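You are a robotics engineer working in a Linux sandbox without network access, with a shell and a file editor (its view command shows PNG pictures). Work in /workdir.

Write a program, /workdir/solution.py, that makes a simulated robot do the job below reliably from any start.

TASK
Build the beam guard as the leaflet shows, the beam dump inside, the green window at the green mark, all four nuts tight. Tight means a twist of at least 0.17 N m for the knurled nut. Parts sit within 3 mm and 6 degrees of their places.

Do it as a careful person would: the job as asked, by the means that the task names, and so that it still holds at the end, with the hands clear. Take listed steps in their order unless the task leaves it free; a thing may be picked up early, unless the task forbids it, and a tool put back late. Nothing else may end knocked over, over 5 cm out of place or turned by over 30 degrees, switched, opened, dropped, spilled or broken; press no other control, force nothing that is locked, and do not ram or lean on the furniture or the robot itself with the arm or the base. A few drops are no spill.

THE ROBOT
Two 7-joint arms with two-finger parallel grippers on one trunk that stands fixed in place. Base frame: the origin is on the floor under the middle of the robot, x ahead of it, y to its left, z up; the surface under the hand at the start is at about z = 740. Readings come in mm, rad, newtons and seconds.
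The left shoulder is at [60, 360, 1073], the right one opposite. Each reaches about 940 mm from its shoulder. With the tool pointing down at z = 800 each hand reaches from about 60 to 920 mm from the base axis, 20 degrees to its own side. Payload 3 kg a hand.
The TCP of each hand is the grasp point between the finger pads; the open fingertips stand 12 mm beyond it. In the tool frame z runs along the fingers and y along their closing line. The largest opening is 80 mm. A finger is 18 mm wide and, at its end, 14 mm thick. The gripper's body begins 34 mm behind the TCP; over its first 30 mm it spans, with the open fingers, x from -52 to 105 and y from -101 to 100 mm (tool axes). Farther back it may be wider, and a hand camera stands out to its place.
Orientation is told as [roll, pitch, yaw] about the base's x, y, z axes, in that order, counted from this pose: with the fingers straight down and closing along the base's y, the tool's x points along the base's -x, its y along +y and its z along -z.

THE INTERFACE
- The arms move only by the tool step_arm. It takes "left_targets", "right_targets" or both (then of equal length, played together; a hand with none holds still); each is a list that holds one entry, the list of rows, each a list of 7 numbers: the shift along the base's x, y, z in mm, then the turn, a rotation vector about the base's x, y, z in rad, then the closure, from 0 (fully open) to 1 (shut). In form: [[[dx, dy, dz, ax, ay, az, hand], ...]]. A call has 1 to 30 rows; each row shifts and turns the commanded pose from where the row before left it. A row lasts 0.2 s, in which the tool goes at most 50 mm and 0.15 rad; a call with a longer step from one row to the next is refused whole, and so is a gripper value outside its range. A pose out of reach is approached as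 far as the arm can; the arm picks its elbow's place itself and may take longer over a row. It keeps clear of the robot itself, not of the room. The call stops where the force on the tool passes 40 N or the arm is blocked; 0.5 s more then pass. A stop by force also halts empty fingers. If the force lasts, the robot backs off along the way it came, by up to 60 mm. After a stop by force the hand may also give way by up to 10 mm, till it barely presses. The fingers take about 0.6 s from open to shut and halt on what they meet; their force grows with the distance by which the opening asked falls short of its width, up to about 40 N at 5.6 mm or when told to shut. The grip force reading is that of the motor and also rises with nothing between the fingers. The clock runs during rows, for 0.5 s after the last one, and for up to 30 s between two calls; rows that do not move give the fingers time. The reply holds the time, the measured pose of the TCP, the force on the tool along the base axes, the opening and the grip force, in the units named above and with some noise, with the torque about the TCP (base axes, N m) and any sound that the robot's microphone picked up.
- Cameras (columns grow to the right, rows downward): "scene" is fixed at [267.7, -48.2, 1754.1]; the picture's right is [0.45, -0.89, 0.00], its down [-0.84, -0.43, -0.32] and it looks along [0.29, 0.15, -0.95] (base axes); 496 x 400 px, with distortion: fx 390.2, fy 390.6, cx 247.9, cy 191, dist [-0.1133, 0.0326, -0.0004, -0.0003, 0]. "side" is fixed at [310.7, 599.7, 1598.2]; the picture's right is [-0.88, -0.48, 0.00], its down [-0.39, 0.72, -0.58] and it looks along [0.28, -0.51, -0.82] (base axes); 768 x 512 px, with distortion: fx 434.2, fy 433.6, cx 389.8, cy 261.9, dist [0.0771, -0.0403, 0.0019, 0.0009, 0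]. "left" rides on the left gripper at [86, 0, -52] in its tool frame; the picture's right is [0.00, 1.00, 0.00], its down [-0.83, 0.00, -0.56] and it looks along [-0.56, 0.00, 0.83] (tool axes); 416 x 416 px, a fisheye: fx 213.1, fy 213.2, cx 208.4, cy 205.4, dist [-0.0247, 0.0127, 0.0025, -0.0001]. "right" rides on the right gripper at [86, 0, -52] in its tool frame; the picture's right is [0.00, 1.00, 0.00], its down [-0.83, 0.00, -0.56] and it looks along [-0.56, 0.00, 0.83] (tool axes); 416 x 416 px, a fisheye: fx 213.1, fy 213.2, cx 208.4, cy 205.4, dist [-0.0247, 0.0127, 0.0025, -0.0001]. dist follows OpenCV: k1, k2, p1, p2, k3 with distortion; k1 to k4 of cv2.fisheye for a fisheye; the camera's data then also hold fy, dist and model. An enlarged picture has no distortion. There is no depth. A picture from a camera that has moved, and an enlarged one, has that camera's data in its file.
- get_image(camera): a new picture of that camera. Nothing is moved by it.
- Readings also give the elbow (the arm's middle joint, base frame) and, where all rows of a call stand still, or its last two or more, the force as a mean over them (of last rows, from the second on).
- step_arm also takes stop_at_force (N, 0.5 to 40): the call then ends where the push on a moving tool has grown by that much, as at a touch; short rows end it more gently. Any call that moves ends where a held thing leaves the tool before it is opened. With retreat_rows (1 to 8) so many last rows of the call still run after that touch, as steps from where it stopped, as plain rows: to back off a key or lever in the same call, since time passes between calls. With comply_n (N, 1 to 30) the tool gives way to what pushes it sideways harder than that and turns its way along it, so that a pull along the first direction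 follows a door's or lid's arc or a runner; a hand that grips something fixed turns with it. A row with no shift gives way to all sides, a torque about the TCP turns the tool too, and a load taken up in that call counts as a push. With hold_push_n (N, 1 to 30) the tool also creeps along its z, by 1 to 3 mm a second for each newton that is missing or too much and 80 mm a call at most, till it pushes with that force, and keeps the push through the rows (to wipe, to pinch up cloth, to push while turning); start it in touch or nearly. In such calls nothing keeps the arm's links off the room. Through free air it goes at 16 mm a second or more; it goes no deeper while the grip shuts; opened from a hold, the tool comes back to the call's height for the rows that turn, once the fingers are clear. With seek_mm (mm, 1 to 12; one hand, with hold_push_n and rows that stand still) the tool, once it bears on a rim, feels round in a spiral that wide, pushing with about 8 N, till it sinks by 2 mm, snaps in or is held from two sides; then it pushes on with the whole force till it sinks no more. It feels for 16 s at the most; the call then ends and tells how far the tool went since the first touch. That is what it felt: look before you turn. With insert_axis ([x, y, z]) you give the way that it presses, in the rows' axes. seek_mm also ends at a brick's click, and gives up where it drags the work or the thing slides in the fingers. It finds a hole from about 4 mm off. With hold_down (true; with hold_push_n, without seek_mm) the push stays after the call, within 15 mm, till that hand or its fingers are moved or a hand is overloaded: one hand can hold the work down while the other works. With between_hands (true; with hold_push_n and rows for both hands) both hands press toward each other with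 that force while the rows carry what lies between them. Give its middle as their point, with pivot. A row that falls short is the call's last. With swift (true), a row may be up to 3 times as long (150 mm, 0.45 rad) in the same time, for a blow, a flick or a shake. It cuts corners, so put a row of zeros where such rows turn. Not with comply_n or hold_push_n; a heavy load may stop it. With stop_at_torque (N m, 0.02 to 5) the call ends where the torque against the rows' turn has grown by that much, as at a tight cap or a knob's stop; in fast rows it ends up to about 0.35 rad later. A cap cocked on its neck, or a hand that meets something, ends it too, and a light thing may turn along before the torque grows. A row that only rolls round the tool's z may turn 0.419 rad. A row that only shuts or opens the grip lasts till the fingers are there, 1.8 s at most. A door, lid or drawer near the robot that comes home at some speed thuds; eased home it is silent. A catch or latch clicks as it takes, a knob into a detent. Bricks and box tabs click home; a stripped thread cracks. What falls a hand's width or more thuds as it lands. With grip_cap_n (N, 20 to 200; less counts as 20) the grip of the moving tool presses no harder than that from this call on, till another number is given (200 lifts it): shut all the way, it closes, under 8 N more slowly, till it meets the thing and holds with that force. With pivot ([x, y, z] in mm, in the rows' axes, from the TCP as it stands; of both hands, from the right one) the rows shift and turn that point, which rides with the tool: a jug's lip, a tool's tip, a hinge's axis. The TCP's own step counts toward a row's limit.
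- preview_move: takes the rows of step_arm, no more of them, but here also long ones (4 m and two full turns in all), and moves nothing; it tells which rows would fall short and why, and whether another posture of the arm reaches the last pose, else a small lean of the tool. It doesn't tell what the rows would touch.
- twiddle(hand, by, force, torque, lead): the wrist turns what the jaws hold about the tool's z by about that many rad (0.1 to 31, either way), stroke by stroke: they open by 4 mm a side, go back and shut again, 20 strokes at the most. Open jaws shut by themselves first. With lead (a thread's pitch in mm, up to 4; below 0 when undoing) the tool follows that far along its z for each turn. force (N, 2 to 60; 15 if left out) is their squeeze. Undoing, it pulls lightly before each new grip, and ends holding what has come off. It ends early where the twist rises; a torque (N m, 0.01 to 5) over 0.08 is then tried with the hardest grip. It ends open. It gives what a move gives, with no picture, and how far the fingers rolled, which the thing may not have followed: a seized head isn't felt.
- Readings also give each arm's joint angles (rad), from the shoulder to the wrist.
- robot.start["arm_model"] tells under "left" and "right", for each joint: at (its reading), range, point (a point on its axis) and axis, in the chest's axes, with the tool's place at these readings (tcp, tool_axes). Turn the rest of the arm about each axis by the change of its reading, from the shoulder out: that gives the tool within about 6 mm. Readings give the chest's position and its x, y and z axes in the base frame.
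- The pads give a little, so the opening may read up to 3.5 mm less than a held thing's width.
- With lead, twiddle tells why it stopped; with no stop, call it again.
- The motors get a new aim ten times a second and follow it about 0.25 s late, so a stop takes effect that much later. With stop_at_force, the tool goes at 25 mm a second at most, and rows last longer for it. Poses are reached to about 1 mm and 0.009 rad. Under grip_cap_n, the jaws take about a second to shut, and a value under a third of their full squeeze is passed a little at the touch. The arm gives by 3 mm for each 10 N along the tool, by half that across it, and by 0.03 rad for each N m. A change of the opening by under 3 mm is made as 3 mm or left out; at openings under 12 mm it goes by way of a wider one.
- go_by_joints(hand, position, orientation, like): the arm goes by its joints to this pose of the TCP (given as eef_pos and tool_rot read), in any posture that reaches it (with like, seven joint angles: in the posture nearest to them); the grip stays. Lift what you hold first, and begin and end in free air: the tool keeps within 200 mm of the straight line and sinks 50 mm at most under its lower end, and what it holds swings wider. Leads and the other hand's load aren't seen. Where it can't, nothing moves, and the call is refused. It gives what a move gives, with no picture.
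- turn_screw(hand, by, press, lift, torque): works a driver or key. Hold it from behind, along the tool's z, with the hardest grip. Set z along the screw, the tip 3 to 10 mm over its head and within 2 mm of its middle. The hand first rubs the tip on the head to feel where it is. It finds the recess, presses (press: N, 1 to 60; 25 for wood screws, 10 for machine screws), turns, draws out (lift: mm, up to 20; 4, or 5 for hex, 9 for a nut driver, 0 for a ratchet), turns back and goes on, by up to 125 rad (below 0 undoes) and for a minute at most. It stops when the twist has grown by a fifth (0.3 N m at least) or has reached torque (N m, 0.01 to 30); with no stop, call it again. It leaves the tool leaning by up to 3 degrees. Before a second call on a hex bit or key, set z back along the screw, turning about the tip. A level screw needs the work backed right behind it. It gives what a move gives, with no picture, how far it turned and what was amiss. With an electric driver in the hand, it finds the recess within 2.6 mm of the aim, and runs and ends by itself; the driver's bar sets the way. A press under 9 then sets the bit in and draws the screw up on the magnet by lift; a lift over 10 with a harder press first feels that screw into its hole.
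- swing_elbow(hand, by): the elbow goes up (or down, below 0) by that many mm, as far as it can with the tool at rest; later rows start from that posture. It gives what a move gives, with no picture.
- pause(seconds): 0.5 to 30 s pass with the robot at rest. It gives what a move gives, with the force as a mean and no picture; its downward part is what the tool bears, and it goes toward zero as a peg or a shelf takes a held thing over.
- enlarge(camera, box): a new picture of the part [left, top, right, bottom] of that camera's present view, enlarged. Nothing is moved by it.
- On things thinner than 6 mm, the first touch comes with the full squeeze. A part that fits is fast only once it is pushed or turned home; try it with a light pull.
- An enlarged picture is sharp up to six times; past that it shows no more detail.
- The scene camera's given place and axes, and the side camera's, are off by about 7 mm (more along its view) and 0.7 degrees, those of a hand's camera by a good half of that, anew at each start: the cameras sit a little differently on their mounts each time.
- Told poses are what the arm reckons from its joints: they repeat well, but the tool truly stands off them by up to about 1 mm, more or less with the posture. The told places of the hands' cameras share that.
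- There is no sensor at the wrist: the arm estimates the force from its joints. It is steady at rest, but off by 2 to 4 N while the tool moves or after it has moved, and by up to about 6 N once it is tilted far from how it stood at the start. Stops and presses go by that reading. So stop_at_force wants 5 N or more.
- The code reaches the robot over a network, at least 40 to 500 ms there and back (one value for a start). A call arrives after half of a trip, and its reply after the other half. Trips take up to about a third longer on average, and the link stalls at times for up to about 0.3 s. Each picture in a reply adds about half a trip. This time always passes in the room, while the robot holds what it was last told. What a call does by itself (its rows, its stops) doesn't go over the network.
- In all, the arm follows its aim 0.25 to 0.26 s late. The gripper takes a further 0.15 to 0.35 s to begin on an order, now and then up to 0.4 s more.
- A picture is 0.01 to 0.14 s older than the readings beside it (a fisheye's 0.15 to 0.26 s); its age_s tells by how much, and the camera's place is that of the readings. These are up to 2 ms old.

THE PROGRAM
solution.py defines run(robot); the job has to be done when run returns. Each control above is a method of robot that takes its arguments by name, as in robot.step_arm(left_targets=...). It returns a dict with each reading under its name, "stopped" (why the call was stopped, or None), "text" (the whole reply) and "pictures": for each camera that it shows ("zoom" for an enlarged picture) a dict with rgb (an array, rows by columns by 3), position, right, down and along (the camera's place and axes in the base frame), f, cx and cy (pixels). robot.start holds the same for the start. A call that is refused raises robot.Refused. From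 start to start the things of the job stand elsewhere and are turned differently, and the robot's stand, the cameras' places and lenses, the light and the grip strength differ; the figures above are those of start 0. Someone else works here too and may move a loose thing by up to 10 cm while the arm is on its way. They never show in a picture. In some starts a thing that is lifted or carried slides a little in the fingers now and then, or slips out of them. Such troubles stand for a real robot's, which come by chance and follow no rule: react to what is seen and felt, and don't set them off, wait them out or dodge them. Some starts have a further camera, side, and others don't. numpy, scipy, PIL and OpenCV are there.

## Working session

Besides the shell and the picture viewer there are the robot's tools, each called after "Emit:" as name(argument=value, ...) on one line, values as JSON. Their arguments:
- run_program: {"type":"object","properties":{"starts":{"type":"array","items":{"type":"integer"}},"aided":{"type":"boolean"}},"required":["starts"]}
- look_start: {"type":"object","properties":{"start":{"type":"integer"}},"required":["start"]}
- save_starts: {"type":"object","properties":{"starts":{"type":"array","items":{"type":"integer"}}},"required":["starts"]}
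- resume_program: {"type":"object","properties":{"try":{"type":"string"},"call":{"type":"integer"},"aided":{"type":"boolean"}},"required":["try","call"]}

Start 0 reads:
time_s: 0.0
left_eef_pos: [582.0, 294.8, 1081.7]
left_tool_rot: [0.0, 0.0, 0.002]
left_ft_force: [0.0, 0.0, 0.0]
left_wrist_torque: [0.0, 0.0, 0.0]
left_finger_gap: 79.9
left_grasp_force: 0.0
left_joint angles: [0.082, -0.072, 0.042, 2.126, 0.003, 1.087, 0.122]
left_elbow: [119.1, 352.0, 1394.0]
right_eef_pos: [597.5, -266.2, 1079.2]
right_tool_rot: [0.0, 0.0, 0.002]
right_ft_force: [0.0, 0.0, 0.0]
right_wrist_torque: [0.0, 0.0, 0.0]
right_finger_gap: 79.9
right_grasp_force: 0.2
right_joint angles: [0.094, -0.01, 0.077, 2.061, 0.0, 1.093, 0.169]
right_elbow: [138.0, -345.9, 1389.9]
chest position: [-0.1, -0.2, 1072.9]
chest axes: [[1.0, 0.0004, 0.0], [-0.0004, 1.0, 0.0], [0.0, 0.0, 1.0]]
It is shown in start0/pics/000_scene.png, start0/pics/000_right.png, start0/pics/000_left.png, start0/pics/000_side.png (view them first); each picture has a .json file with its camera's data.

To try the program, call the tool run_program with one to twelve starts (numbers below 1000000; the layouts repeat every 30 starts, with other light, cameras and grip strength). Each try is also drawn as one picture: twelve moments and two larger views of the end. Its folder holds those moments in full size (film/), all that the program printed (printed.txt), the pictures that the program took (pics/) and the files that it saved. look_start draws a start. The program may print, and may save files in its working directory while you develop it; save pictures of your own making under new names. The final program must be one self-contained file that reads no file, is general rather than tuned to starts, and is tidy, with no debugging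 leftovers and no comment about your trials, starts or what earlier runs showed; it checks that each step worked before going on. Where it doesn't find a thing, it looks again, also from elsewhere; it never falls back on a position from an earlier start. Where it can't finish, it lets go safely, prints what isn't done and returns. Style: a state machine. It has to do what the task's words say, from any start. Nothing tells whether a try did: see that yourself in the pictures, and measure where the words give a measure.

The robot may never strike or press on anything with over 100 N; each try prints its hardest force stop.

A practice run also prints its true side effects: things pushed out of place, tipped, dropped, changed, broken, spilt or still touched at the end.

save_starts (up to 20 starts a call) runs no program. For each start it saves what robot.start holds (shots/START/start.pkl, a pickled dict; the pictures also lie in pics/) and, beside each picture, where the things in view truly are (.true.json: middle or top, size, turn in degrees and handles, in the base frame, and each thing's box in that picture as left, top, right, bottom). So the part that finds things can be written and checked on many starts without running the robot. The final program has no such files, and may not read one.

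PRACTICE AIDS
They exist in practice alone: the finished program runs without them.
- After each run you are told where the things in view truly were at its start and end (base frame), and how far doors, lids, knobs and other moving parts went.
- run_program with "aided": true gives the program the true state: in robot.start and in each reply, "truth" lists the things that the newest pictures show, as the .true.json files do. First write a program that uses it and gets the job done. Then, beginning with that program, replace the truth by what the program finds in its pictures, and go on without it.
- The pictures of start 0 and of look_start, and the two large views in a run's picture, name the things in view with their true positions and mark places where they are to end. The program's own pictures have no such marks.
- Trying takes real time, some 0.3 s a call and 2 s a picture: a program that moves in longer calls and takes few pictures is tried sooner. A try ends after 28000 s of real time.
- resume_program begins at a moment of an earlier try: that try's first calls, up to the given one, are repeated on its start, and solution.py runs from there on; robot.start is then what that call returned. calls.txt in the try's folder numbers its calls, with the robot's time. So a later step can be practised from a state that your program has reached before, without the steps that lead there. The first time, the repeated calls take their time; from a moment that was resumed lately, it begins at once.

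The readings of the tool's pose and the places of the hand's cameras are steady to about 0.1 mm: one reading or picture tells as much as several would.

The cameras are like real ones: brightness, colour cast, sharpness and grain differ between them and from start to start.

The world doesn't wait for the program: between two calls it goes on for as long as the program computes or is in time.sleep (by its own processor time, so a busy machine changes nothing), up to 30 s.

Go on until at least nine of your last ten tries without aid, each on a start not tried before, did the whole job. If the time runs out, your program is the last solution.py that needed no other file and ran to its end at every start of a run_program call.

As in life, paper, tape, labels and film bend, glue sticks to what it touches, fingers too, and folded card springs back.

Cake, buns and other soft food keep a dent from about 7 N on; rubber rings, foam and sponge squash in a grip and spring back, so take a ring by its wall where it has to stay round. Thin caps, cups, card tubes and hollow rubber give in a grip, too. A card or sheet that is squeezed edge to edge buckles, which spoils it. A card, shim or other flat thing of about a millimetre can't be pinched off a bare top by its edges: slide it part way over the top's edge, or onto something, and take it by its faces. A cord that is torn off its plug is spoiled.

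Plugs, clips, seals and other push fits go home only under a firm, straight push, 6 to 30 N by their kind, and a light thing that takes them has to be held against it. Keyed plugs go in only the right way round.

```bash
cd /workdir; ls -laR . | head -50; cat start0/pics/*.json; nproc; free -g; python3 -V
```

```text
.:
total 16
drwxr-xr-x  4 agent agent 4096 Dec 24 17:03 .
drwxr-xr-x 22 root  root  4096 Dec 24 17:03 ..
drwxr-xr-x  2 agent agent 4096 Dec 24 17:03 pics
drwxr-xr-x  3 agent agent 4096 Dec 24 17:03 start0

./pics:
total 8
drwxr-xr-x 2 agent agent 4096 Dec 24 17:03 .
drwxr-xr-x 4 agent agent 4096 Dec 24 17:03 ..

./start0:
total 12
drwxr-xr-x 3 agent agent 4096 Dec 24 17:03 .
drwxr-xr-x 4 agent agent 4096 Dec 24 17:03 ..
drwxr-xr-x 2 agent agent 4096 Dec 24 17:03 pics

./start0/pics:
total 1448
drwxr-xr-x 2 agent agent   4096 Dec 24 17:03 .
drwxr-xr-x 3 agent agent   4096 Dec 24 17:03 ..
-rw-r--r-- 1 agent agent    269 Jan  1  1970 000_left.json
-rw-r--r-- 1 agent agent 275060 Jan  1  1970 000_left.png
-rw-r--r-- 1 agent agent    270 Jan  1  1970 000_right.json
-rw-r--r-- 1 agent agent 267158 Jan  1  1970 000_right.png
-rw-r--r-- 1 agent agent    276 Jan  1  1970 000_scene.json
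-rw-r--r-- 1 agent agent 337758 Jan  1  1970 000_scene.png
-rw-r--r-- 1 agent agent    274 Jan  1  1970 000_side.json
-rw-r--r-- 1 agent agent 569156 Jan  1  1970 000_side.png
{"position": [495.8, 294.8, 1133.6], "right": [-0.0018, 1.0, 0.0012], "down": [0.8262, 0.0008, 0.5635], "along": [0.5635, 0.002, -0.8262], "f": 213.1, "cx": 208.4, "cy": 205.4, "fy": 213.2, "dist": [-0.0247, 0.0127, 0.0025, -0.0001], "model": "fisheye", "age_s": 0.184}{"position": [510.2, -265.8, 1131.2], "right": [-0.003, 1.0, 0.0011], "down": [0.8269, 0.0019, 0.5623], "along": [0.5623, 0.0027, -0.8269], "f": 213.1, "cx": 208.4, "cy": 205.4, "fy": 213.2, "dist": [-0.0247, 0.0127, 0.0025, -0.0001], "model": "fisheye", "age_s": 0.233}{"position": [267.7, -48.2, 1754.1], "right": [0.4509, -0.8926, 0.0], "down": [-0.8446, -0.4267, -0.3234], "along": [0.2887, 0.1458, -0.9462], "f": 390.2, "cx": 247.9, "cy": 191.0, "fy": 390.6, "dist": [-0.1133, 0.0326, -0.0004, -0.0003, 0], "model": "radial", "age_s": 0.044}{"position": [310.7, 599.7, 1598.2], "right": [-0.8788, -0.4771, 0.0], "down": [-0.3896, 0.7175, -0.5774], "along": [0.2755, -0.5074, -0.8165], "f": 434.2, "cx": 389.8, "cy": 261.9, "fy": 433.6, "dist": [0.0771, -0.0403, 0.0019, 0.0009, 0], "model": "radial", "age_s": 0.03}2
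               total        used        free      shared  buff/cache   available
Mem:               3           0           3           0           0           3
Swap:              0           0           0
Python 3.13.15
```

View /workdir/start0/pics/000_scene.png

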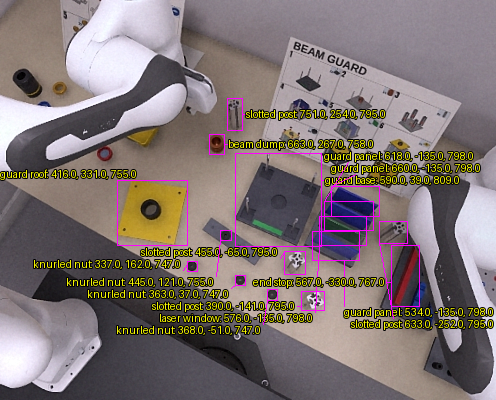

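View /workdir/start0/pics/000_side.png

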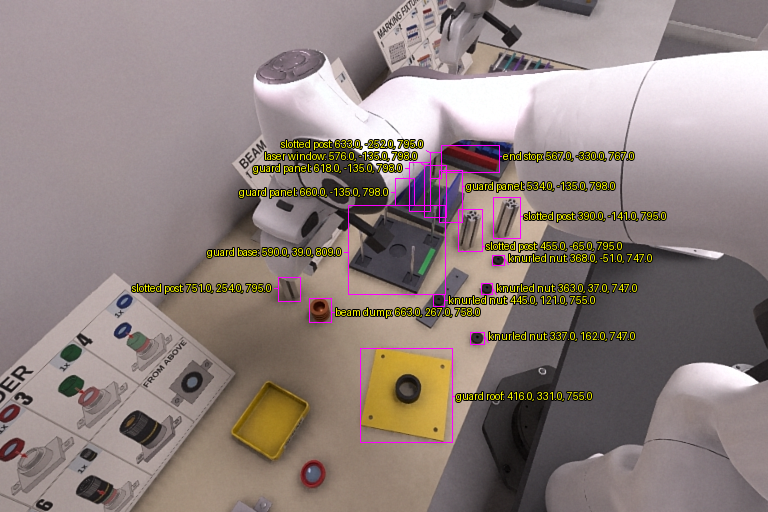

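View /workdir/start0/pics/000_left.png

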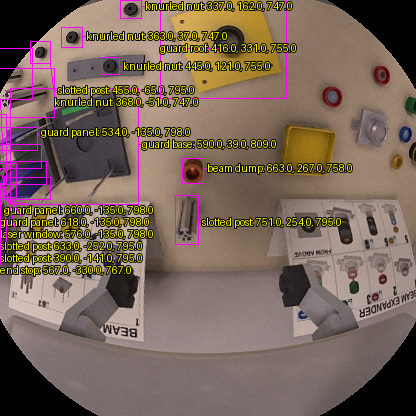

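View /workdir/start0/pics/000_right.png

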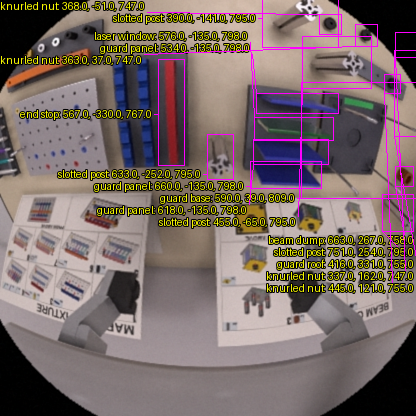

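Emit:
save_starts(starts=[0,1,2,3,4,5,6,7,8,9,10,11,12,13,14,15,16,17,18,19])

```text
shots/0: start.pkl, pics/000_scene.true.json, pics/000_right.true.json, pics/000_left.true.json, pics/000_side.true.json
shots/1: start.pkl, pics/000_scene.true.json, pics/000_right.true.json, pics/000_left.true.json, pics/000_side.true.json
shots/2: start.pkl, pics/000_scene.true.json, pics/000_right.true.json, pics/000_left.true.json, pics/000_side.true.json
shots/3: start.pkl, pics/000_scene.true.json, pics/000_right.true.json, pics/000_left.true.json, pics/000_side.true.json
shots/4: start.pkl, pics/000_scene.true.json, pics/000_right.true.json, pics/000_left.true.json, pics/000_side.true.json
shots/5: start.pkl, pics/000_scene.true.json, pics/000_right.true.json, pics/000_left.true.json, pics/000_side.true.json
shots/6: start.pkl, pics/000_scene.true.json, pics/000_right.true.json, pics/000_left.true.json, pics/000_side.true.json
shots/7: start.pkl, pics/000_scene.true.json, pics/000_right.true.json, pics/000_left.true.json, pics/000_side.true.json
shots/8: start.pkl, pics/000_scene.true.json, pics/000_right.true.json, pics/000_left.true.json, pics/000_side.true.json
shots/9: start.pkl, pics/000_scene.true.json, pics/000_right.true.json, pics/000_left.true.json, pics/000_side.true.json
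shots/10: start.pkl, pics/000_scene.true.json, pics/000_right.true.json, pics/000_left.true.json, pics/000_side.true.json
shots/11: start.pkl, pics/000_scene.true.json, pics/000_right.true.json, pics/000_left.true.json, pics/000_side.true.json
shots/12: start.pkl, pics/000_scene.true.json, pics/000_right.true.json, pics/000_left.true.json, pics/000_side.true.json
shots/13: start.pkl, pics/000_scene.true.json, pics/000_right.true.json, pics/000_left.true.json, pics/000_side.true.json
shots/14: start.pkl, pics/000_scene.true.json, pics/000_right.true.json, pics/000_left.true.json, pics/000_side.true.json
shots/15: start.pkl, pics/000_scene.true.json, pics/000_right.true.json, pics/000_left.true.json, pics/000_side.true.json
shots/16: start.pkl, pics/000_scene.true.json, pics/000_right.true.json, pics/000_left.true.json, pics/000_side.true.json
shots/17: start.pkl, pics/000_scene.true.json, pics/000_right.true.json, pics/000_left.true.json, pics/000_side.true.json
shots/18: start.pkl, pics/000_scene.true.json, pics/000_right.true.json, pics/000_left.true.json, pics/000_side.true.json
shots/19: start.pkl, pics/000_scene.true.json, pics/000_right.true.json, pics/000_left.true.json, pics/000_side.true.json
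```

```bash
cd /workdir; ls -R shots | head -40; cat shots/0/pics/*scene.true.json; python3 -c "
import pickle
d=pickle.load(open('shots/0/start.pkl','rb'))
for k,v in d.items():
    if k=='pictures':
        for c,p in v.items(): print(c,{a:(b if a!='rgb' else b.shape) for a,b in p.items()})
    else: print(k,v)
"; pip list 2>/dev/null
```

```text
shots:
0
1
10
11
12
13
14
15
16
17
18
19
2
3
4
5
6
7
8
9

shots/0:
pics
start.pkl

shots/0/pics:
000_left.json
000_left.png
000_left.true.json
000_right.json
000_right.png
000_right.true.json
000_scene.json
000_scene.png
000_scene.true.json
000_side.json
000_side.png
000_side.true.json

{"time_s": 0.0, "things": [{"name": "guard base", "centre": [590.0, 39.0, 809.0], "size": [176.0, 176.0, 139.0], "yaw": -87.0, "tilt": 0, "foot_top_z": [740.0, 879.0], "box": [235, 153, 321, 246]}, {"name": "beam dump", "centre": [663.0, 267.0, 758.0], "size": [40.0, 40.0, 36.0], "yaw": -107.0, "tilt": 0, "foot_top_z": [740.0, 776.0], "box": [209, 134, 224, 154]}, {"name": "guard panel", "centre": [660.0, -135.0, 798.0], "size": [106.0, 5.0, 104.0], "yaw": -90.0, "tilt": 0, "foot_top_z": [746.0, 850.0], "box": [331, 186, 379, 216]}, {"name": "guard panel", "centre": [534.0, -135.0, 798.0], "size": [106.0, 5.0, 104.0], "yaw": -90.0, "tilt": 0, "foot_top_z": [746.0, 850.0], "box": [312, 231, 359, 260]}, {"name": "guard panel", "centre": [618.0, -135.0, 798.0], "size": [106.0, 5.0, 104.0], "yaw": -90.0, "tilt": 0, "foot_top_z": [746.0, 850.0], "box": [324, 201, 373, 230]}, {"name": "laser window", "centre": [576.0, -135.0, 798.0], "size": [106.0, 5.0, 104.0], "yaw": -90.0, "tilt": 0, "foot_top_z": [746.0, 850.0], "box": [319, 216, 366, 245]}, {"name": "slotted post", "centre": [633.0, -252.0, 795.0], "size": [30.0, 30.0, 110.0], "yaw": -58.0, "tilt":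 0, "foot_top_z": [740.0, 850.0], "box": [379, 221, 407, 243]}, {"name": "slotted post", "centre": [390.0, -141.0, 795.0], "size": [30.0, 30.0, 110.0], "yaw": -40.0, "tilt": 0, "foot_top_z": [740.0, 850.0], "box": [301, 291, 324, 310]}, {"name": "slotted post", "centre": [455.0, -65.0, 795.0], "size": [30.0, 30.0, 110.0], "yaw": 148.0, "tilt": 0, "foot_top_z": [740.0, 850.0], "box": [284, 251, 305, 274]}, {"name": "slotted post", "centre": [751.0, 254.0, 795.0], "size": [30.0, 30.0, 110.0], "yaw": -40.0, "tilt": 0, "foot_top_z": [740.0, 850.0], "box": [227, 98, 242, 130]}, {"name": "guard roof", "centre": [416.0, 331.0, 755.0], "size": [158.0, 158.0, 31.0], "yaw": 18.0, "tilt": 0, "foot_top_z": [740.0, 771.0], "box": [117, 180, 187, 245]}, {"name": "knurled nut", "centre": [337.0, 162.0, 747.0], "size": [25.0, 25.0, 14.0], "yaw": -78.0, "tilt": 0, "foot_top_z": [740.0, 754.0], "box": [187, 261, 197, 271]}, {"name": "knurled nut", "centre": [445.0, 121.0, 755.0], "size": [25.0, 25.0, 14.0], "yaw": -97.0, "tilt": 0, "foot_top_z": [748.0, 762.0], "box": [220, 230, 231, 240]}, {"name": "knurled nut", "centre": [363.0, 37.0, 747.0], "size": [25.0, 25.0, 14.0], "yaw": 69.0, "tilt": 0, "foot_top_z": [740.0, 754.0], "box": [235, 275, 245, 285]}, {"name": "knurled nut", "centre": [368.0, -51.0, 747.0], "size": [25.0, 25.0, 14.0], "yaw": 153.0, "tilt": 0, "foot_top_z": [740.0, 754.0], "box": [267, 289, 277, 300]}, {"name": "end stop", "centre": [567.0, -330.0, 767.0], "size": [180.0, 14.0, 38.0], "yaw": 0.0, "tilt": 0, "foot_top_z": [748.0, 786.0], "box": [391, 245, 419, 306]}]}stopped None
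text time_s: 0.0
left_eef_pos: [582.0, 294.8, 1081.7]
left_tool_rot: [0.0, 0.0, 0.002]
left_ft_force: [0.0, 0.0, 0.0]
left_wrist_torque: [0.0, 0.0, 0.0]
left_finger_gap: 79.9
left_grasp_force: 0.0
left_joint angles: [0.082, -0.072, 0.042, 2.126, 0.003, 1.087, 0.122]
left_elbow: [119.1, 352.0, 1394.0]
right_eef_pos: [597.5, -266.2, 1079.2]
right_tool_rot: [0.0, 0.0, 0.002]
right_ft_force: [0.0, 0.0, 0.0]
right_wrist_torque: [0.0, 0.0, 0.0]
right_finger_gap: 79.9
right_grasp_force: 0.2
right_joint angles: [0.094, -0.01, 0.077, 2.061, 0.0, 1.093, 0.169]
right_elbow: [138.0, -345.9, 1389.9]
chest position: [-0.1, -0.2, 1072.9]
chest axes: [[1.0, 0.0004, 0.0], [-0.0004, 1.0, 0.0], [0.0, 0.0, 1.0]]
time_s 0.0
left_eef_pos [582.0, 294.8, 1081.7]
left_tool_rot [0.0, 0.0, 0.002]
left_ft_force [0.0, 0.0, 0.0]
left_wrist_torque [0.0, 0.0, 0.0]
left_finger_gap 79.9
left_grasp_force 0.0
left_joint angles [0.082, -0.072, 0.042, 2.126, 0.003, 1.087, 0.122]
left_elbow [119.1, 352.0, 1394.0]
right_eef_pos [597.5, -266.2, 1079.2]
right_tool_rot [0.0, 0.0, 0.002]
right_ft_force [0.0, 0.0, 0.0]
right_wrist_torque [0.0, 0.0, 0.0]
right_finger_gap 79.9
right_grasp_force 0.2
right_joint angles [0.094, -0.01, 0.077, 2.061, 0.0, 1.093, 0.169]
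right_elbow [138.0, -345.9, 1389.9]
chest position [-0.1, -0.2, 1072.9]
chest axes [[1.0, 0.0004, 0.0], [-0.0004, 1.0, 0.0], [0.0, 0.0, 1.0]]
scene {'position': array([ 267.7,  -48.2, 1754.1]), 'right': array([ 0.4509, -0.8926,  0.    ]), 'down': array([-0.8446, -0.4267, -0.3234]), 'along': array([ 0.2887,  0.1458, -0.9462]), 'f': 390.2, 'cx': 247.9, 'cy': 191.0, 'fy': 390.6, 'dist': array([-0.1133,  0.0326, -0.0004, -0.0003,  0.    ]), 'model': 'radial', 'age_s': 0.044, 'rgb': (400, 496, 3)}
right {'position': array([ 510.2, -265.8, 1131.2]), 'right': array([-0.003 ,  1.    ,  0.0011]), 'down': array([0.8269, 0.0019, 0.5623]), 'along': array([ 0.5623,  0.0027, -0.8269]), 'f': 213.1, 'cx': 208.4, 'cy': 205.4, 'fy': 213.2, 'dist': array([-0.0247,  0.0127,  0.0025, -0.0001]), 'model': 'fisheye', 'age_s': 0.233, 'rgb': (416, 416, 3)}
left {'position': array([ 495.8,  294.8, 1133.6]), 'right': array([-0.0018,  1.    ,  0.0012]), 'down': array([8.262e-01, 8.000e-04, 5.635e-01]), 'along': array([ 0.5635,  0.002 , -0.8262]), 'f': 213.1, 'cx': 208.4, 'cy': 205.4, 'fy': 213.2, 'dist': array([-0.0247,  0.0127,  0.0025, -0.0001]), 'model': 'fisheye', 'age_s': 0.184, 'rgb': (416, 416, 3)}
side {'position': array([ 310.7,  599.7, 1598.2]), 'right': array([-0.8788, -0.4771,  0.    ]), 'down': array([-0.3896,  0.7175, -0.5774]), 'along': array([ 0.2755, -0.5074, -0.8165]), 'f': 434.2, 'cx': 389.8, 'cy': 261.9, 'fy': 433.6, 'dist': array([ 0.0771, -0.0403,  0.0019,  0.0009,  0.    ]), 'model': 'radial', 'age_s': 0.03, 'rgb': (512, 768, 3)}
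arm_model {'left': {'at': [0.08255, -0.07138, 0.04136, 2.12546, 0.00349, 1.08717, 0.12305], 'range': [[-2.86234, 2.86234], [-1.72788, 1.72788], [-2.86234, 2.86234], [0.10472, 3.03687], [-2.86234, 2.86234], [-0.57596, 3.12414], [-3.64774, 2.07694]], 'point': [[60.0, 360.0, 0.0], [60.0, 360.0, 0.0], [37.6, 361.9, 315.2], [119.2, 351.7, 321.1], [494.7, 305.2, 215.7], [494.7, 305.2, 215.7], [582.1, 294.5, 108.7]], 'axis': [[0.0, 0.0, -1.0], [0.0825, 0.9966, 0.0], [0.071, -0.0059, -0.9975], [0.1235, 0.9923, 0.0029], [-0.8788, 0.108, 0.4647], [0.1219, 0.9925, -0.0001], [-0.0003, 0.0002, 1.0]], 'slides': [False, False, False, False, False, False, False], 'tcp': [582.1, 294.5, 8.7], 'tool_axes': [[-1.0, -0.0008, -0.0003], [-0.0008, 1.0, -0.0002], [0.0003, -0.0002, -1.0]]}, 'right': {'at': [0.09477, -0.01117, 0.07714, 2.06141, 0.00087, 1.09205, 0.16965], 'range': [[-2.86234, 2.86234], [-1.72788, 1.72788], [-2.86234, 2.86234], [0.10472, 3.03687], [-2.86234, 2.86234], [-0.57596, 3.12414], [-3.64774, 2.07694]], 'point': [[60.0, -360.0, 0.0], [60.0, -360.0, 0.0], [56.5, -360.3, 316.0], [137.8, -346.2, 316.9], [511.0, -281.5, 213.0], [511.0, -281.5, 213.0], [597.6, -266.5, 105.9]], 'axis': [[0.0, 0.0, 1.0], [-0.0946, 0.9955, 0.0], [-0.0111, -0.0011, 0.9999], [-0.1711, 0.9853, -0.0009], [0.8742, 0.1514, -0.4613], [-0.1707, 0.9853, -0.0002], [-0.0007, -0.0003, -1.0]], 'slides': [False, False, False, False, False, False, False], 'tcp': [597.5, -266.5, 5.9], 'tool_axes': [[-1.0, -0.002, 0.0008], [-0.002, 1.0, -0.0003], [-0.0007, -0.0003, -1.0]]}}
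```

Emit:
save_starts(starts=[20,21,22,23,24,25,26,27,28,29])

```text
shots/20: start.pkl, pics/000_scene.true.json, pics/000_right.true.json, pics/000_left.true.json, pics/000_side.true.json
shots/21: start.pkl, pics/000_scene.true.json, pics/000_right.true.json, pics/000_left.true.json, pics/000_side.true.json
shots/22: start.pkl, pics/000_scene.true.json, pics/000_right.true.json, pics/000_left.true.json, pics/000_side.true.json
shots/23: start.pkl, pics/000_scene.true.json, pics/000_right.true.json, pics/000_left.true.json, pics/000_side.true.json
shots/24: start.pkl, pics/000_scene.true.json, pics/000_right.true.json, pics/000_left.true.json, pics/000_side.true.json
shots/25: start.pkl, pics/000_scene.true.json, pics/000_right.true.json, pics/000_left.true.json, pics/000_side.true.json
shots/26: start.pkl, pics/000_scene.true.json, pics/000_right.true.json, pics/000_left.true.json, pics/000_side.true.json
shots/27: start.pkl, pics/000_scene.true.json, pics/000_right.true.json, pics/000_left.true.json, pics/000_side.true.json
shots/28: start.pkl, pics/000_scene.true.json, pics/000_right.true.json, pics/000_left.true.json, pics/000_side.true.json
shots/29: start.pkl, pics/000_scene.true.json, pics/000_right.true.json, pics/000_left.true.json, pics/000_side.true.json
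```

```bash
cd /workdir; python3 -c "
import pickle,json,glob
import numpy as np, cv2
for s in range(20):
    d=pickle.load(open(f'shots/{s}/start.pkl','rb'))
    print('==',s,list(d['pictures']),d['left_eef_pos'],d['right_eef_pos'],d['chest position'], d['pictures']['scene']['position'], d['pictures']['scene']['rgb'].shape,d['pictures']['left']['rgb'].shape)
    seen={}
    for f in glob.glob(f'shots/{s}/pics/*.true.json'):
        for t in json.load(open(f))['things']:
            seen[(t['name'],tuple(t['centre']))]=t
    print('  ', '; '.join(f\"{k[0].split()[-1]} {[int(c) for c in k[1]]} {int(t['yaw'])}\" for k,t in sorted(seen.items())))
"; python3 -c "import cv2,scipy,numpy;print(cv2.__version__,scipy.__version__,numpy.__version__)"; python3 -c "import matplotlib"
```

```text
== 0 ['scene', 'right', 'left', 'side'] [582.0, 294.8, 1081.7] [597.5, -266.2, 1079.2] [-0.1, -0.2, 1072.9] [ 267.7  -48.2 1754.1] (400, 496, 3) (416, 416, 3)
   dump [663, 267, 758] -107; stop [567, -330, 767] 0; base [590, 39, 809] -87; panel [534, -135, 798] -90; panel [618, -135, 798] -90; panel [660, -135, 798] -90; roof [416, 331, 755] 18; nut [337, 162, 747] -78; nut [363, 37, 747] 69; nut [368, -51, 747] 153; nut [445, 121, 755] -97; window [576, -135, 798] -90; post [390, -141, 795] -40; post [455, -65, 795] 148; post [633, -252, 795] -58; post [751, 254, 795] -40
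== 1 ['scene', 'right', 'left', 'side'] [639.2, -0.2, 1052.0] [465.7, -365.6, 1022.6] [0.0, -0.0, 1073.0] [ 126.3   -6.7 1687.2] (400, 496, 3) (416, 416, 3)
   dump [631, 82, 758] 163; base [506, -127, 809] -91; panel [506, -303, 798] -89; panel [590, -301, 798] -89; panel [632, -300, 798] -89; roof [427, 93, 755] -52; nut [288, -169, 747] 169; nut [316, -58, 747] 151; nut [361, -312, 755] -9; nut [381, -61, 747] -158; window [548, -302, 798] -89; rack [569, -302, 753] -89; post [414, -382, 795] -10; post [440, -285, 795] 16; post [477, -458, 795] 121; post [659, 4, 795] -173
== 2 ['scene', 'right', 'left', 'side'] [500.2, 236.7, 997.4] [565.0, -135.2, 996.0] [0.0, -0.1, 1073.0] [ 524.   100.3 1797.5] (400, 496, 3) (416, 416, 3)
   dump [596, 378, 758] 13; base [546, 67, 809] -86; panel [491, -172, 798] -93; panel [575, -176, 798] -93; panel [617, -178, 798] -93; roof [446, 297, 755] 91; nut [412, 7, 755] -90; nut [412, 49, 755] -90; nut [412, 91, 755] -90; nut [426, 160, 751] -168; window [533, -174, 798] -93; rack [554, -175, 753] -93; post [340, 47, 795] -19; post [380, -51, 795] -3; post [430, -171, 795] -29; post [663, 276, 795] -102
== 3 ['scene', 'right', 'left', 'side'] [524.0, 144.7, 1084.8] [598.6, -350.7, 1060.5] [0.2, 0.1, 1073.1] [ 197.9  107.3 2114.4] (400, 496, 3) (416, 416, 3)
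   dump [648, 205, 758] 81; stop [617, -430, 767] 0; base [634, -49, 809] -84; panel [603, -260, 798] -86; panel [687, -255, 798] -86; panel [729, -252, 798] -86; roof [487, 202, 755] -49; nut [387, -32, 747] 155; nut [390, 28, 747] -59; nut [410, -103, 747] 160; nut [494, 1, 755] -97; window [645, -258, 798] -86; post [430, -155, 795] 20; post [458, -290, 795] 85; post [631, -363, 795] -74; post [754, 302, 795] 3
== 4 ['scene', 'right', 'left', 'side'] [516.5, 191.5, 1083.0] [585.9, -342.8, 1082.9] [-0.0, 0.0, 1073.1] [ 211.3  -35.5 1734.3] (400, 496, 3) (416, 416, 3)
   dump [785, 123, 758] -101; stop [667, -430, 767] 0; base [693, -34, 809] -68; panel [618, -238, 798] -92; panel [702, -240, 798] -92; panel [744, -241, 798] -92; roof [583, 204, 755] -118; nut [426, 140, 747] 123; nut [450, -62, 747] 124; nut [462, 22, 747] 174; nut [543, -197, 747] -41; window [660, -239, 798] -92; post [457, -203, 795] -59; post [518, -369, 795] 105; post [731, -355, 795] 51; post [759, 196, 795] 172
== 5 ['scene', 'right', 'left', 'side'] [633.0, 108.0, 1050.3] [492.8, -384.5, 990.2] [-0.1, 0.0, 1072.9] [ 651.2 -132.8 1806.7] (400, 496, 3) (416, 416, 3)
   dump [701, 108, 758] 129; stop [617, -480, 767] 0; base [616, -64, 809] -93; panel [578, -254, 798] -102; panel [661, -272, 798] -102; panel [702, -280, 798] -102; roof [548, 159, 755] 86; nut [381, -181, 747] 52; nut [440, -50, 755] 38; nut [461, 20, 755] 107; nut [473, -165, 747] -69; window [619, -263, 798] -102; post [443, -293, 795] 157; post [502, -412, 795] -85; post [704, 189, 795] -120; post [796, -371, 795] -75
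== 6 ['scene', 'right', 'left', 'side'] [492.6, 177.4, 1087.9] [624.2, -276.7, 1079.2] [-0.0, -0.0, 1073.0] [ 329.5  -51.7 1772.2] (400, 496, 3) (416, 416, 3)
   dump [616, 215, 758] -137; stop [617, -330, 767] 0; base [615, 62, 809] 9; panel [571, -127, 798] -99; panel [654, -139, 798] -99; panel [696, -145, 798] -99; roof [463, 367, 755] 104; nut [433, 104, 747] 25; nut [434, 187, 747] -91; nut [458, -75, 755] -98; nut [470, 8, 755] -98; window [613, -133, 798] -99; post [397, -57, 795] 75; post [433, -142, 795] 0; post [595, -258, 795] -123; post [716, 230, 795] 54
== 7 ['scene', 'right', 'left', 'side'] [407.6, 48.4, 1063.3] [426.8, -393.9, 991.0] [-0.2, 0.1, 1073.0] [ 296.2 -143.5 1739.4] (400, 496, 3) (416, 416, 3)
   dump [627, 50, 758] 37; stop [517, -480, 767] 0; base [581, -114, 809] -90; panel [484, -285, 798] -90; panel [568, -285, 798] -90; panel [610, -285, 798] -90; roof [439, 165, 755] -70; nut [288, 12, 747] -32; nut [309, -46, 747] 165; nut [370, -240, 756] 177; nut [443, -105, 747] -92; window [526, -285, 798] -90; post [396, -303, 795] 173; post [431, -6, 795] 41; post [454, -401, 795] 44; post [556, 18, 795] -114
== 8 ['scene', 'right', 'left', 'side'] [558.1, 281.3, 1040.7] [634.6, -142.2, 1005.5] [0.1, 0.1, 1073.1] [ 171.   167.1 1727.5] (400, 496, 3) (416, 416, 3)
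   dump [670, 167, 758] -116; base [653, 9, 809] 15; panel [595, -216, 798] -88; panel [679, -213, 798] -88; panel [720, -211, 798] -88; roof [483, 335, 755] -76; nut [382, 44, 747] -77; nut [401, -79, 747] -23; nut [483, 183, 747] -2; nut [512, -50, 747] 76; window [637, -214, 798] -88; rack [658, -214, 753] -88; post [402, 174, 795] -147; post [450, -192, 795] 5; post [530, -185, 795] -19; post [742, 287, 795] -56
== 9 ['scene', 'right', 'left', 'side'] [476.6, 304.0, 1079.8] [670.1, -126.0, 1026.4] [0.1, -0.1, 1073.0] [ 179.8    8.8 1784.5] (400, 496, 3) (416, 416, 3)
   dump [622, 293, 758] 160; base [523, 103, 809] -88; leaflet [825, 45, 873] -93; panel [436, -151, 798] -70; panel [514, -122, 798] -70; panel [554, -107, 798] -70; roof [455, 332, 755] 9; nut [304, 32, 747] -92; nut [337, -55, 747] 110; nut [363, 133, 750] 3; nut [390, 13, 755] 33; window [475, -136, 798] -70; post [340, -116, 795] -103; post [654, -22, 795] -169; post [704, -218, 795] 67; post [729, 337, 795] 9
== 10 ['scene', 'right', 'left', 'side'] [545.7, 225.0, 1054.3] [613.5, -297.5, 1037.0] [-0.0, -0.1, 1073.1] [ 247.4  -74.8 1744.4] (400, 496, 3) (416, 416, 3)
   dump [743, 232, 758] 20; stop [617, -380, 767] 0; base [652, 0, 809] -171; panel [599, -234, 798] -78; panel [681, -217, 798] -78; panel [722, -208, 798] -78; roof [501, 269, 755] 27; nut [460, -114, 747] -11; nut [489, -171, 747] 162; nut [500, 48, 747] -56; nut [515, 105, 747] -179; window [640, -225, 798] -78; post [387, -155, 795] -67; post [441, -238, 795] 130; post [505, -240, 795] 46; post [663, 246, 795] -162
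== 11 ['scene', 'right', 'left', 'side'] [528.1, 115.3, 1006.0] [469.8, -311.5, 1047.1] [-0.0, 0.1, 1072.9] [  90.9  -80.5 1726. ] (400, 496, 3) (416, 416, 3)
   dump [533, 265, 758] -99; stop [517, -430, 767] 0; base [546, -30, 809] 38; panel [488, -241, 798] -88; panel [572, -238, 798] -88; panel [614, -236, 798] -88; roof [370, 224, 755] 73; nut [285, -21, 747] -161; nut [342, -191, 747] -104; nut [390, 11, 755] -31; nut [402, -57, 752] 91; window [530, -239, 798] -88; post [278, -108, 795] -126; post [385, -316, 795] 103; post [413, -243, 795] 155; post [536, 165, 795] -10
== 12 ['scene', 'right', 'left', 'side'] [592.1, 158.7, 1035.6] [498.7, -296.8, 1056.4] [0.1, 0.1, 1073.2] [ 257.9   -5.2 1679.2] (400, 496, 3) (416, 416, 3)
   dump [741, 107, 758] 6; base [730, -42, 809] -3; panel [592, -262, 798] -79; panel [675, -246, 798] -79; panel [716, -238, 798] -79; roof [583, 219, 755] 21; nut [437, -103, 747] -106; nut [440, 92, 747] -5; nut [593, -74, 747] -150; nut [599, -13, 747] -77; window [633, -254, 798] -79; rack [654, -250, 753] -79; post [433, -27, 795] -79; post [488, -153, 795] 106; post [496, -294, 795] 84; post [578, 53, 795] -145
== 13 ['scene', 'right', 'left', 'side'] [489.2, 186.8, 1073.6] [570.1, -216.5, 991.4] [-0.0, 0.0, 1073.0] [ 244.2  -95.9 1777.3] (400, 496, 3) (416, 416, 3)
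   dump [568, 238, 758] -145; base [494, 46, 809] -93; panel [507, -137, 798] -88; panel [591, -133, 798] -88; panel [633, -132, 798] -88; roof [419, 302, 755] 156; nut [283, 34, 747] 158; nut [292, 142, 747] -133; nut [357, 61, 755] -95; nut [380, -87, 747] 119; window [549, -135, 798] -88; rack [570, -134, 753] -88; post [299, -178, 795] 162; post [386, -145, 795] -174; post [447, -268, 795] 69; post [664, 89, 795] -76
== 14 ['scene', 'right', 'left', 'side'] [553.0, 145.2, 1054.9] [529.6, -261.4, 1008.9] [0.2, 0.1, 1072.9] [ 661.4  -40.4 1763. ] (400, 496, 3) (416, 416, 3)
   dump [722, 103, 758] 58; base [646, -52, 809] -83; panel [610, -235, 798] -88; panel [694, -233, 798] -88; panel [736, -232, 798] -88; roof [496, 214, 755] 153; nut [403, -7, 747] 126; nut [427, -158, 747] -118; nut [480, 47, 755] -77; nut [485, -150, 747] -173; window [652, -234, 798] -88; rack [673, -234, 753] -88; post [438, -256, 795] 176; post [526, -203, 795] -164; post [640, -340, 795] -124; post [741, 239, 795] -146
== 15 ['scene', 'right', 'left', 'side'] [523.1, 238.2, 1031.9] [620.0, -214.7, 1021.3] [-0.0, -0.2, 1072.9] [ 854.9  124.2 1772.4] (400, 496, 3) (416, 416, 3)
   dump [714, 128, 758] -81; base [600, -58, 809] -90; panel [581, -240, 798] -92; panel [665, -243, 798] -92; panel [707, -245, 798] -92; roof [491, 211, 755] -42; nut [381, 3, 747] 59; nut [396, -61, 747] 180; nut [434, 39, 755] -167; nut [490, -175, 747] 175; window [623, -241, 798] -92; rack [644, -242, 753] -92; post [617, -356, 795] 58; post [651, 107, 795] 106; post [654, 230, 795] 29; post [889, -201, 795] 123
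== 16 ['scene', 'right', 'left', 'side'] [584.8, -11.6, 1060.4] [470.4, -413.6, 1026.5] [0.0, -0.0, 1073.1] [ 313.3 -193.4 1749.4] (400, 496, 3) (416, 416, 3)
   dump [638, -6, 758] -134; stop [567, -530, 767] 0; base [550, -156, 809] 86; panel [578, -340, 798] -92; panel [662, -343, 798] -92; panel [704, -345, 798] -92; roof [433, 139, 755] -46; nut [356, -177, 747] 105; nut [361, -325, 747] 99; nut [409, -33, 755] -91; nut [418, -239, 747] -71; window [620, -341, 798] -92; post [372, -375, 795] -150; post [441, -321, 795] -22; post [498, -309, 795] -85; post [538, -18, 795] -59
== 17 ['scene', 'right', 'left', 'side'] [593.6, 148.5, 1034.9] [516.3, -357.2, 1014.0] [-0.0, 0.1, 1073.2] [ 224.9  -86.8 1797.1] (400, 496, 3) (416, 416, 3)
   dump [594, 18, 758] -109; base [546, -116, 809] -89; panel [410, -324, 798] -79; panel [493, -309, 798] -79; panel [534, -301, 798] -79; roof [462, 80, 755] -90; nut [309, -54, 747] 163; nut [313, -126, 747] 77; nut [347, -284, 747] 24; nut [410, -158, 750] 55; window [452, -317, 798] -79; rack [472, -313, 753] -79; post [300, -194, 795] -40; post [587, 181, 795] 118; post [588, -428, 795] 22; post [661, -442, 795] -98
== 18 ['scene', 'right', 'left', 'side'] [601.2, 41.1, 989.4] [492.4, -406.7, 990.6] [0.2, 0.0, 1073.0] [ 208.1 -220.3 1728.1] (400, 496, 3) (416, 416, 3)
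   dump [612, 72, 758] -108; stop [517, -480, 767] 0; base [512, -89, 809] -93; panel [520, -286, 798] -91; panel [604, -287, 798] -91; panel [646, -287, 798] -91; roof [405, 171, 755] -22; nut [299, -20, 747] 45; nut [338, -196, 747] -69; nut [380, -15, 755] -88; nut [382, -99, 755] -88; window [562, -287, 798] -91; post [322, -270, 795] 175; post [439, -275, 795] 118; post [540, 35, 795] 94; post [654, -157, 795] 171
== 19 ['scene', 'right', 'left', 'side'] [540.8, 144.7, 1003.8] [510.4, -265.4, 986.9] [-0.1, -0.1, 1072.9] [ 397.6   20.5 2164.4] (400, 496, 3) (416, 416, 3)
   dump [723, 74, 758] -125; base [565, -48, 809] -92; panel [562, -235, 798] -90; panel [646, -235, 798] -90; panel [688, -235, 798] -90; roof [485, 179, 755] 94; nut [334, 22, 747] -179; nut [346, -175, 747] 16; nut [416, 54, 747] 21; nut [502, -201, 747] -3; window [604, -235, 798] -90; rack [625, -235, 753] -90; post [363, -383, 795] 115; post [501, -421, 795] -85; post [531, -338, 795] -106; post [711, 244, 795] -89
4.12.0 1.16.1 2.3.5Traceback (most recent call last):
  File "<string>", line 1, in <module>
    import matplotlib
ModuleNotFoundError: No module named 'matplotlib'
```

```bash
cd /workdir; cat > solution.py <<'EOF'
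import numpy as np
def run(robot):
    r = robot.enlarge(camera="scene", box=[260, 30, 470, 210])
    print(r["text"]); z=r["pictures"]; 
    for k,v in z.items(): print(k,{a:(b if a!='rgb' else b.shape) for a,b in v.items()})
    r = robot.enlarge(camera="scene", box=[230, 150, 330, 250])
    for k,v in r["pictures"].items(): print(k,{a:(b if a!='rgb' else b.shape) for a,b in v.items()})
    r = robot.enlarge(camera="scene", box=[270, 30, 370, 130])
    r = robot.enlarge(camera="scene", box=[365, 50, 465, 150])
    r = robot.enlarge(camera="scene", box=[255, 90, 355, 190])
    r = robot.enlarge(camera="scene", box=[345, 115, 445, 215])
    r = robot.enlarge(camera="right", box=[200, 190, 416, 350])
    for k,v in r["pictures"].items(): print(k,{a:(b if a!='rgb' else b.shape) for a,b in v.items()})
    r = robot.enlarge(camera="left", box=[40, 90, 160, 210])
    r = robot.enlarge(camera="left", box=[150, 150, 230, 250])
    r = robot.enlarge(camera="side", box=[340, 190, 530, 350])
    print(r["text"])
    r = robot.step_arm(left_targets=[[[0,0,0,0,0,0,0]]])
    print(r["text"], r["pictures"].keys())
    print([m for m in dir(robot) if not m.startswith('_')])
EOF
```

```text
(no output)
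```

Emit:
run_program(starts=[0], aided=true)

```text
start 0: the program ran to its end; ended at 2 s after 11 calls; force stops 0; side effects: none; picture: runs/003_start0/film.png
truly, at the start (base frame, mm): guard base middle [590.0, 39.0, 809.0], turned -87.0 degrees; beam dump middle [663.0, 267.0, 758.0], turned -107.0 degrees; guard panel middle [660.0, -135.0, 798.0], turned -90.0 degrees; guard panel middle [534.0, -135.0, 798.0], turned -90.0 degrees; guard panel middle [618.0, -135.0, 798.0], turned -90.0 degrees; laser window middle [576.0, -135.0, 798.0], turned -90.0 degrees; slotted post middle [633.0, -252.0, 795.0], turned -58.0 degrees; slotted post middle [390.0, -141.0, 795.0], turned -40.0 degrees; slotted post middle [455.0, -65.0, 795.0], turned 148.0 degrees; slotted post middle [751.0, 254.0, 795.0], turned -40.0 degrees; guard roof middle [416.0, 331.0, 755.0], turned 18.0 degrees; knurled nut middle [337.0, 162.0, 747.0], turned -78.0 degrees; knurled nut middle [445.0, 121.0, 755.0], turned -97.0 degrees; knurled nut middle [363.0, 37.0, 747.0], turned 69.0 degrees; knurled nut middle [368.0, -51.0, 747.0], turned 153.0 degrees; end stop middle [567.0, -330.0, 767.0], turned 0.0 degrees
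truly, at the end (base frame, mm): guard base middle [590.0, 39.0, 809.0], turned -87.0 degrees; beam dump middle [663.0, 267.0, 758.0], turned -107.0 degrees; guard panel middle [660.0, -135.0, 798.0], turned -90.0 degrees; guard panel middle [534.0, -135.0, 798.0], turned -90.0 degrees; guard panel middle [618.0, -135.0, 798.0], turned -90.0 degrees; laser window middle [576.0, -135.0, 798.0], turned -90.0 degrees; slotted post middle [633.0, -252.0, 795.0], turned -58.0 degrees; slotted post middle [390.0, -141.0, 795.0], turned -40.0 degrees; slotted post middle [455.0, -65.0, 795.0], turned 148.0 degrees; slotted post middle [751.0, 254.0, 795.0], turned -40.0 degrees; guard roof middle [416.0, 331.0, 755.0], turned 18.0 degrees; knurled nut middle [337.0, 162.0, 747.0], turned -78.0 degrees; knurled nut middle [445.0, 121.0, 755.0], turned -97.0 degrees; knurled nut middle [363.0, 37.0, 747.0], turned 69.0 degrees; knurled nut middle [368.0, -51.0, 747.0], turned 153.0 degrees; end stop middle [567.0, -330.0, 767.0], turned 0.0 degrees
2.08 times; it has an f, cx and cy of its own
zoom {'position': array([ 267.7,  -48.2, 1754.1]), 'right': array([ 0.4509, -0.8926,  0.    ]), 'down': array([-0.8446, -0.4267, -0.3234]), 'along': array([ 0.2887,  0.1458, -0.9462]), 'f': 812.0, 'cx': -8.7, 'cy': 353.0, 'age_s': 0.038, 'rgb': (394, 496, 3)}
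zoom {'position': array([ 267.7,  -48.2, 1754.1]), 'right': array([ 0.4509, -0.8926,  0.    ]), 'down': array([-0.8446, -0.4267, -0.3234]), 'along': array([ 0.2887,  0.1458, -0.9462]), 'f': 1529.6, 'cx': 120.9, 'cy': 161.3, 'age_s': 0.018, 'rgb': (394, 496, 3)}
zoom {'position': array([ 510. , -266.1, 1131.2]), 'right': array([-0.0029,  1.    ,  0.001 ]), 'down': array([0.8269, 0.0019, 0.5624]), 'along': array([ 0.5624,  0.0026, -0.8269]), 'f': 184.4, 'cx': 20.4, 'cy': 20.4, 'age_s': 0.243, 'rgb': (416, 416, 3)}
3.21 times; it has an f, cx and cy of its own
time_s: 1.5
left_eef_pos: [582.0, 294.8, 1081.7]
left_tool_rot: [0.0, 0.0, 0.002]
left_ft_force: [0.1, 0.0, 0.0]
left_mean force: [-0.01, 0.04, 0.0]
left_wrist_torque: [0.0, 0.01, -0.01]
left_finger_gap: 79.9
left_grasp_force: 0.1
left_joint angles: [0.082, -0.072, 0.042, 2.126, 0.003, 1.087, 0.122]
left_elbow: [119.1, 352.0, 1394.0]
right_eef_pos: [597.4, -266.5, 1079.1]
right_tool_rot: [0.0, 0.0, 0.002]
right_ft_force: [-0.1, 0.0, -0.1]
right_mean force: [0.04, -0.05, 0.0]
right_wrist_torque: [0.0, 0.06, 0.01]
right_finger_gap: 79.9
right_grasp_force: 0.2
right_joint angles: [0.094, -0.01, 0.077, 2.061, 0.0, 1.093, 0.169]
right_elbow: [138.0, -345.9, 1389.9]
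left joints allow a turn about the tool's z of: [3.665, -1.92]
chest position: [-0.1, -0.2, 1072.9]
chest axes: [[1.0, 0.0, 0.0], [0.0, 1.0, 0.0], [0.0, 0.0, 1.0]] dict_keys([])
['Refused', 'start']
```

```bash
cd /workdir; ls -R runs/003_start0; cat runs/003_start0/calls.txt; cat runs/003_start0/printed.txt | head -20
```

```text
runs/003_start0:
calls.txt
film
film.png
pics
printed.txt
solution.py

runs/003_start0/film:
00_0s.png
01_0s.png
02_0s.png
03_0s.png
04_0s.png
05_0s.png
06_2s.png
07_2s.png
08_2s.png
09_2s.png
10_2s.png
11_2s.png

runs/003_start0/pics:
000_left.json
000_left.png
000_right.json
000_right.png
000_scene.json
000_scene.png
000_side.json
000_side.png
001_zoom.json
001_zoom.png
002_zoom.json
002_zoom.png
003_zoom.json
003_zoom.png
004_zoom.json
004_zoom.png
005_zoom.json
005_zoom.png
006_zoom.json
006_zoom.png
007_zoom.json
007_zoom.png
008_zoom.json
008_zoom.png
009_zoom.json
009_zoom.png
010_zoom.json
010_zoom.png
1 0.1 s enlarge
2 0.1 s enlarge
3 0.2 s enlarge
4 0.3 s enlarge
5 0.4 s enlarge
6 0.4 s enlarge
7 0.5 s enlarge
8 0.6 s enlarge
9 0.7 s enlarge
10 0.7 s enlarge
11 1.5 s step_arm
2.08 times; it has an f, cx and cy of its own
zoom {'position': array([ 267.7,  -48.2, 1754.1]), 'right': array([ 0.4509, -0.8926,  0.    ]), 'down': array([-0.8446, -0.4267, -0.3234]), 'along': array([ 0.2887,  0.1458, -0.9462]), 'f': 812.0, 'cx': -8.7, 'cy': 353.0, 'age_s': 0.038, 'rgb': (394, 496, 3)}
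zoom {'position': array([ 267.7,  -48.2, 1754.1]), 'right': array([ 0.4509, -0.8926,  0.    ]), 'down': array([-0.8446, -0.4267, -0.3234]), 'along': array([ 0.2887,  0.1458, -0.9462]), 'f': 1529.6, 'cx': 120.9, 'cy': 161.3, 'age_s': 0.018, 'rgb': (394, 496, 3)}
zoom {'position': array([ 510. , -266.1, 1131.2]), 'right': array([-0.0029,  1.    ,  0.001 ]), 'down': array([0.8269, 0.0019, 0.5624]), 'along': array([ 0.5624,  0.0026, -0.8269]), 'f': 184.4, 'cx': 20.4, 'cy': 20.4, 'age_s': 0.243, 'rgb': (416, 416, 3)}
3.21 times; it has an f, cx and cy of its own
time_s: 1.5
left_eef_pos: [582.0, 294.8, 1081.7]
left_tool_rot: [0.0, 0.0, 0.002]
left_ft_force: [0.1, 0.0, 0.0]
left_mean force: [-0.01, 0.04, 0.0]
left_wrist_torque: [0.0, 0.01, -0.01]
left_finger_gap: 79.9
left_grasp_force: 0.1
left_joint angles: [0.082, -0.072, 0.042, 2.126, 0.003, 1.087, 0.122]
left_elbow: [119.1, 352.0, 1394.0]
right_eef_pos: [597.4, -266.5, 1079.1]
right_tool_rot: [0.0, 0.0, 0.002]
right_ft_force: [-0.1, 0.0, -0.1]
right_mean force: [0.04, -0.05, 0.0]
right_wrist_torque: [0.0, 0.06, 0.01]
```

View /workdir/runs/003_start0/film.png

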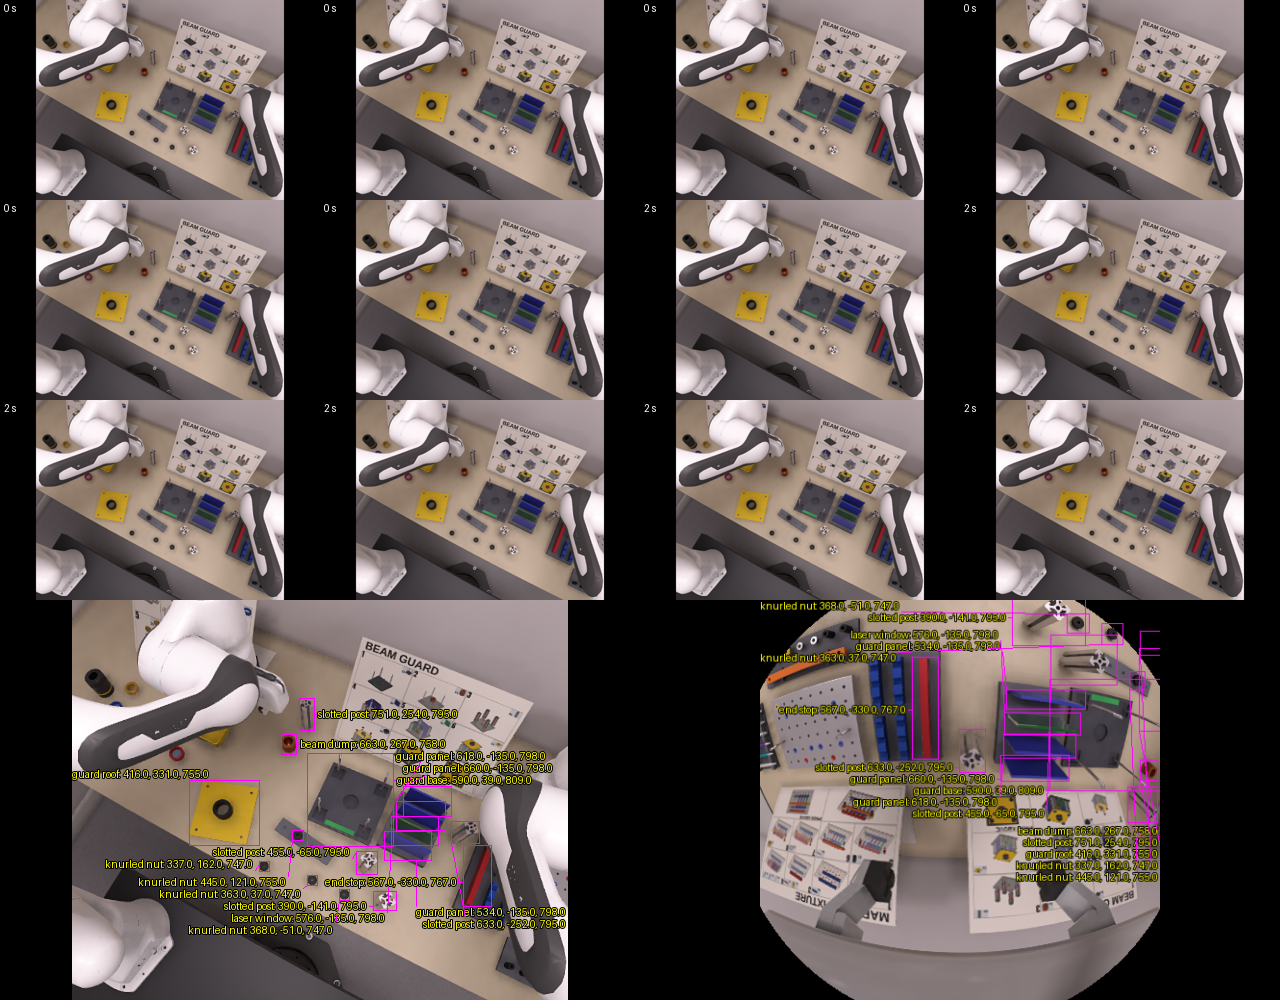

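```bash
cd /workdir; mkdir -p tmp; cat > mont.py <<'EOF'
import sys, cv2, numpy as np
def mont(files, out, cols=2, scale=1.0, label=True):
    ims=[]
    for f in files:
        im=cv2.imread(f) if isinstance(f,str) else f
        if scale!=1: im=cv2.resize(im,None,fx=scale,fy=scale,interpolation=cv2.INTER_CUBIC if scale>1 else cv2.INTER_AREA)
        if label and isinstance(f,str): cv2.putText(im,f.split('/')[-1][:-4] if 'shots' not in f else f.split('/')[1],(3,14),0,0.5,(0,255,255),1)
        ims.append(im)
    h=max(i.shape[0] for i in ims); w=max(i.shape[1] for i in ims)
    rows=(len(ims)+cols-1)//cols
    M=np.zeros((rows*h,cols*w,3),np.uint8)
    for k,i in enumerate(ims):
        M[k//cols*h:k//cols*h+i.shape[0],k%cols*w:k%cols*w+i.shape[1]]=i
    cv2.imwrite(out,M)
if __name__=='__main__':
    mont(sys.argv[4:],sys.argv[1],int(sys.argv[2]),float(sys.argv[3]))
EOF
P=runs/003_start0/pics; python3 mont.py tmp/a.png 2 1.5 $P/003_zoom.png $P/004_zoom.png $P/005_zoom.png $P/006_zoom.png;  python3 mont.py tmp/b.png 2 1.5 $P/002_zoom.png $P/008_zoom.png $P/009_zoom.png $P/010_zoom.png
```

```text
(no output)
```

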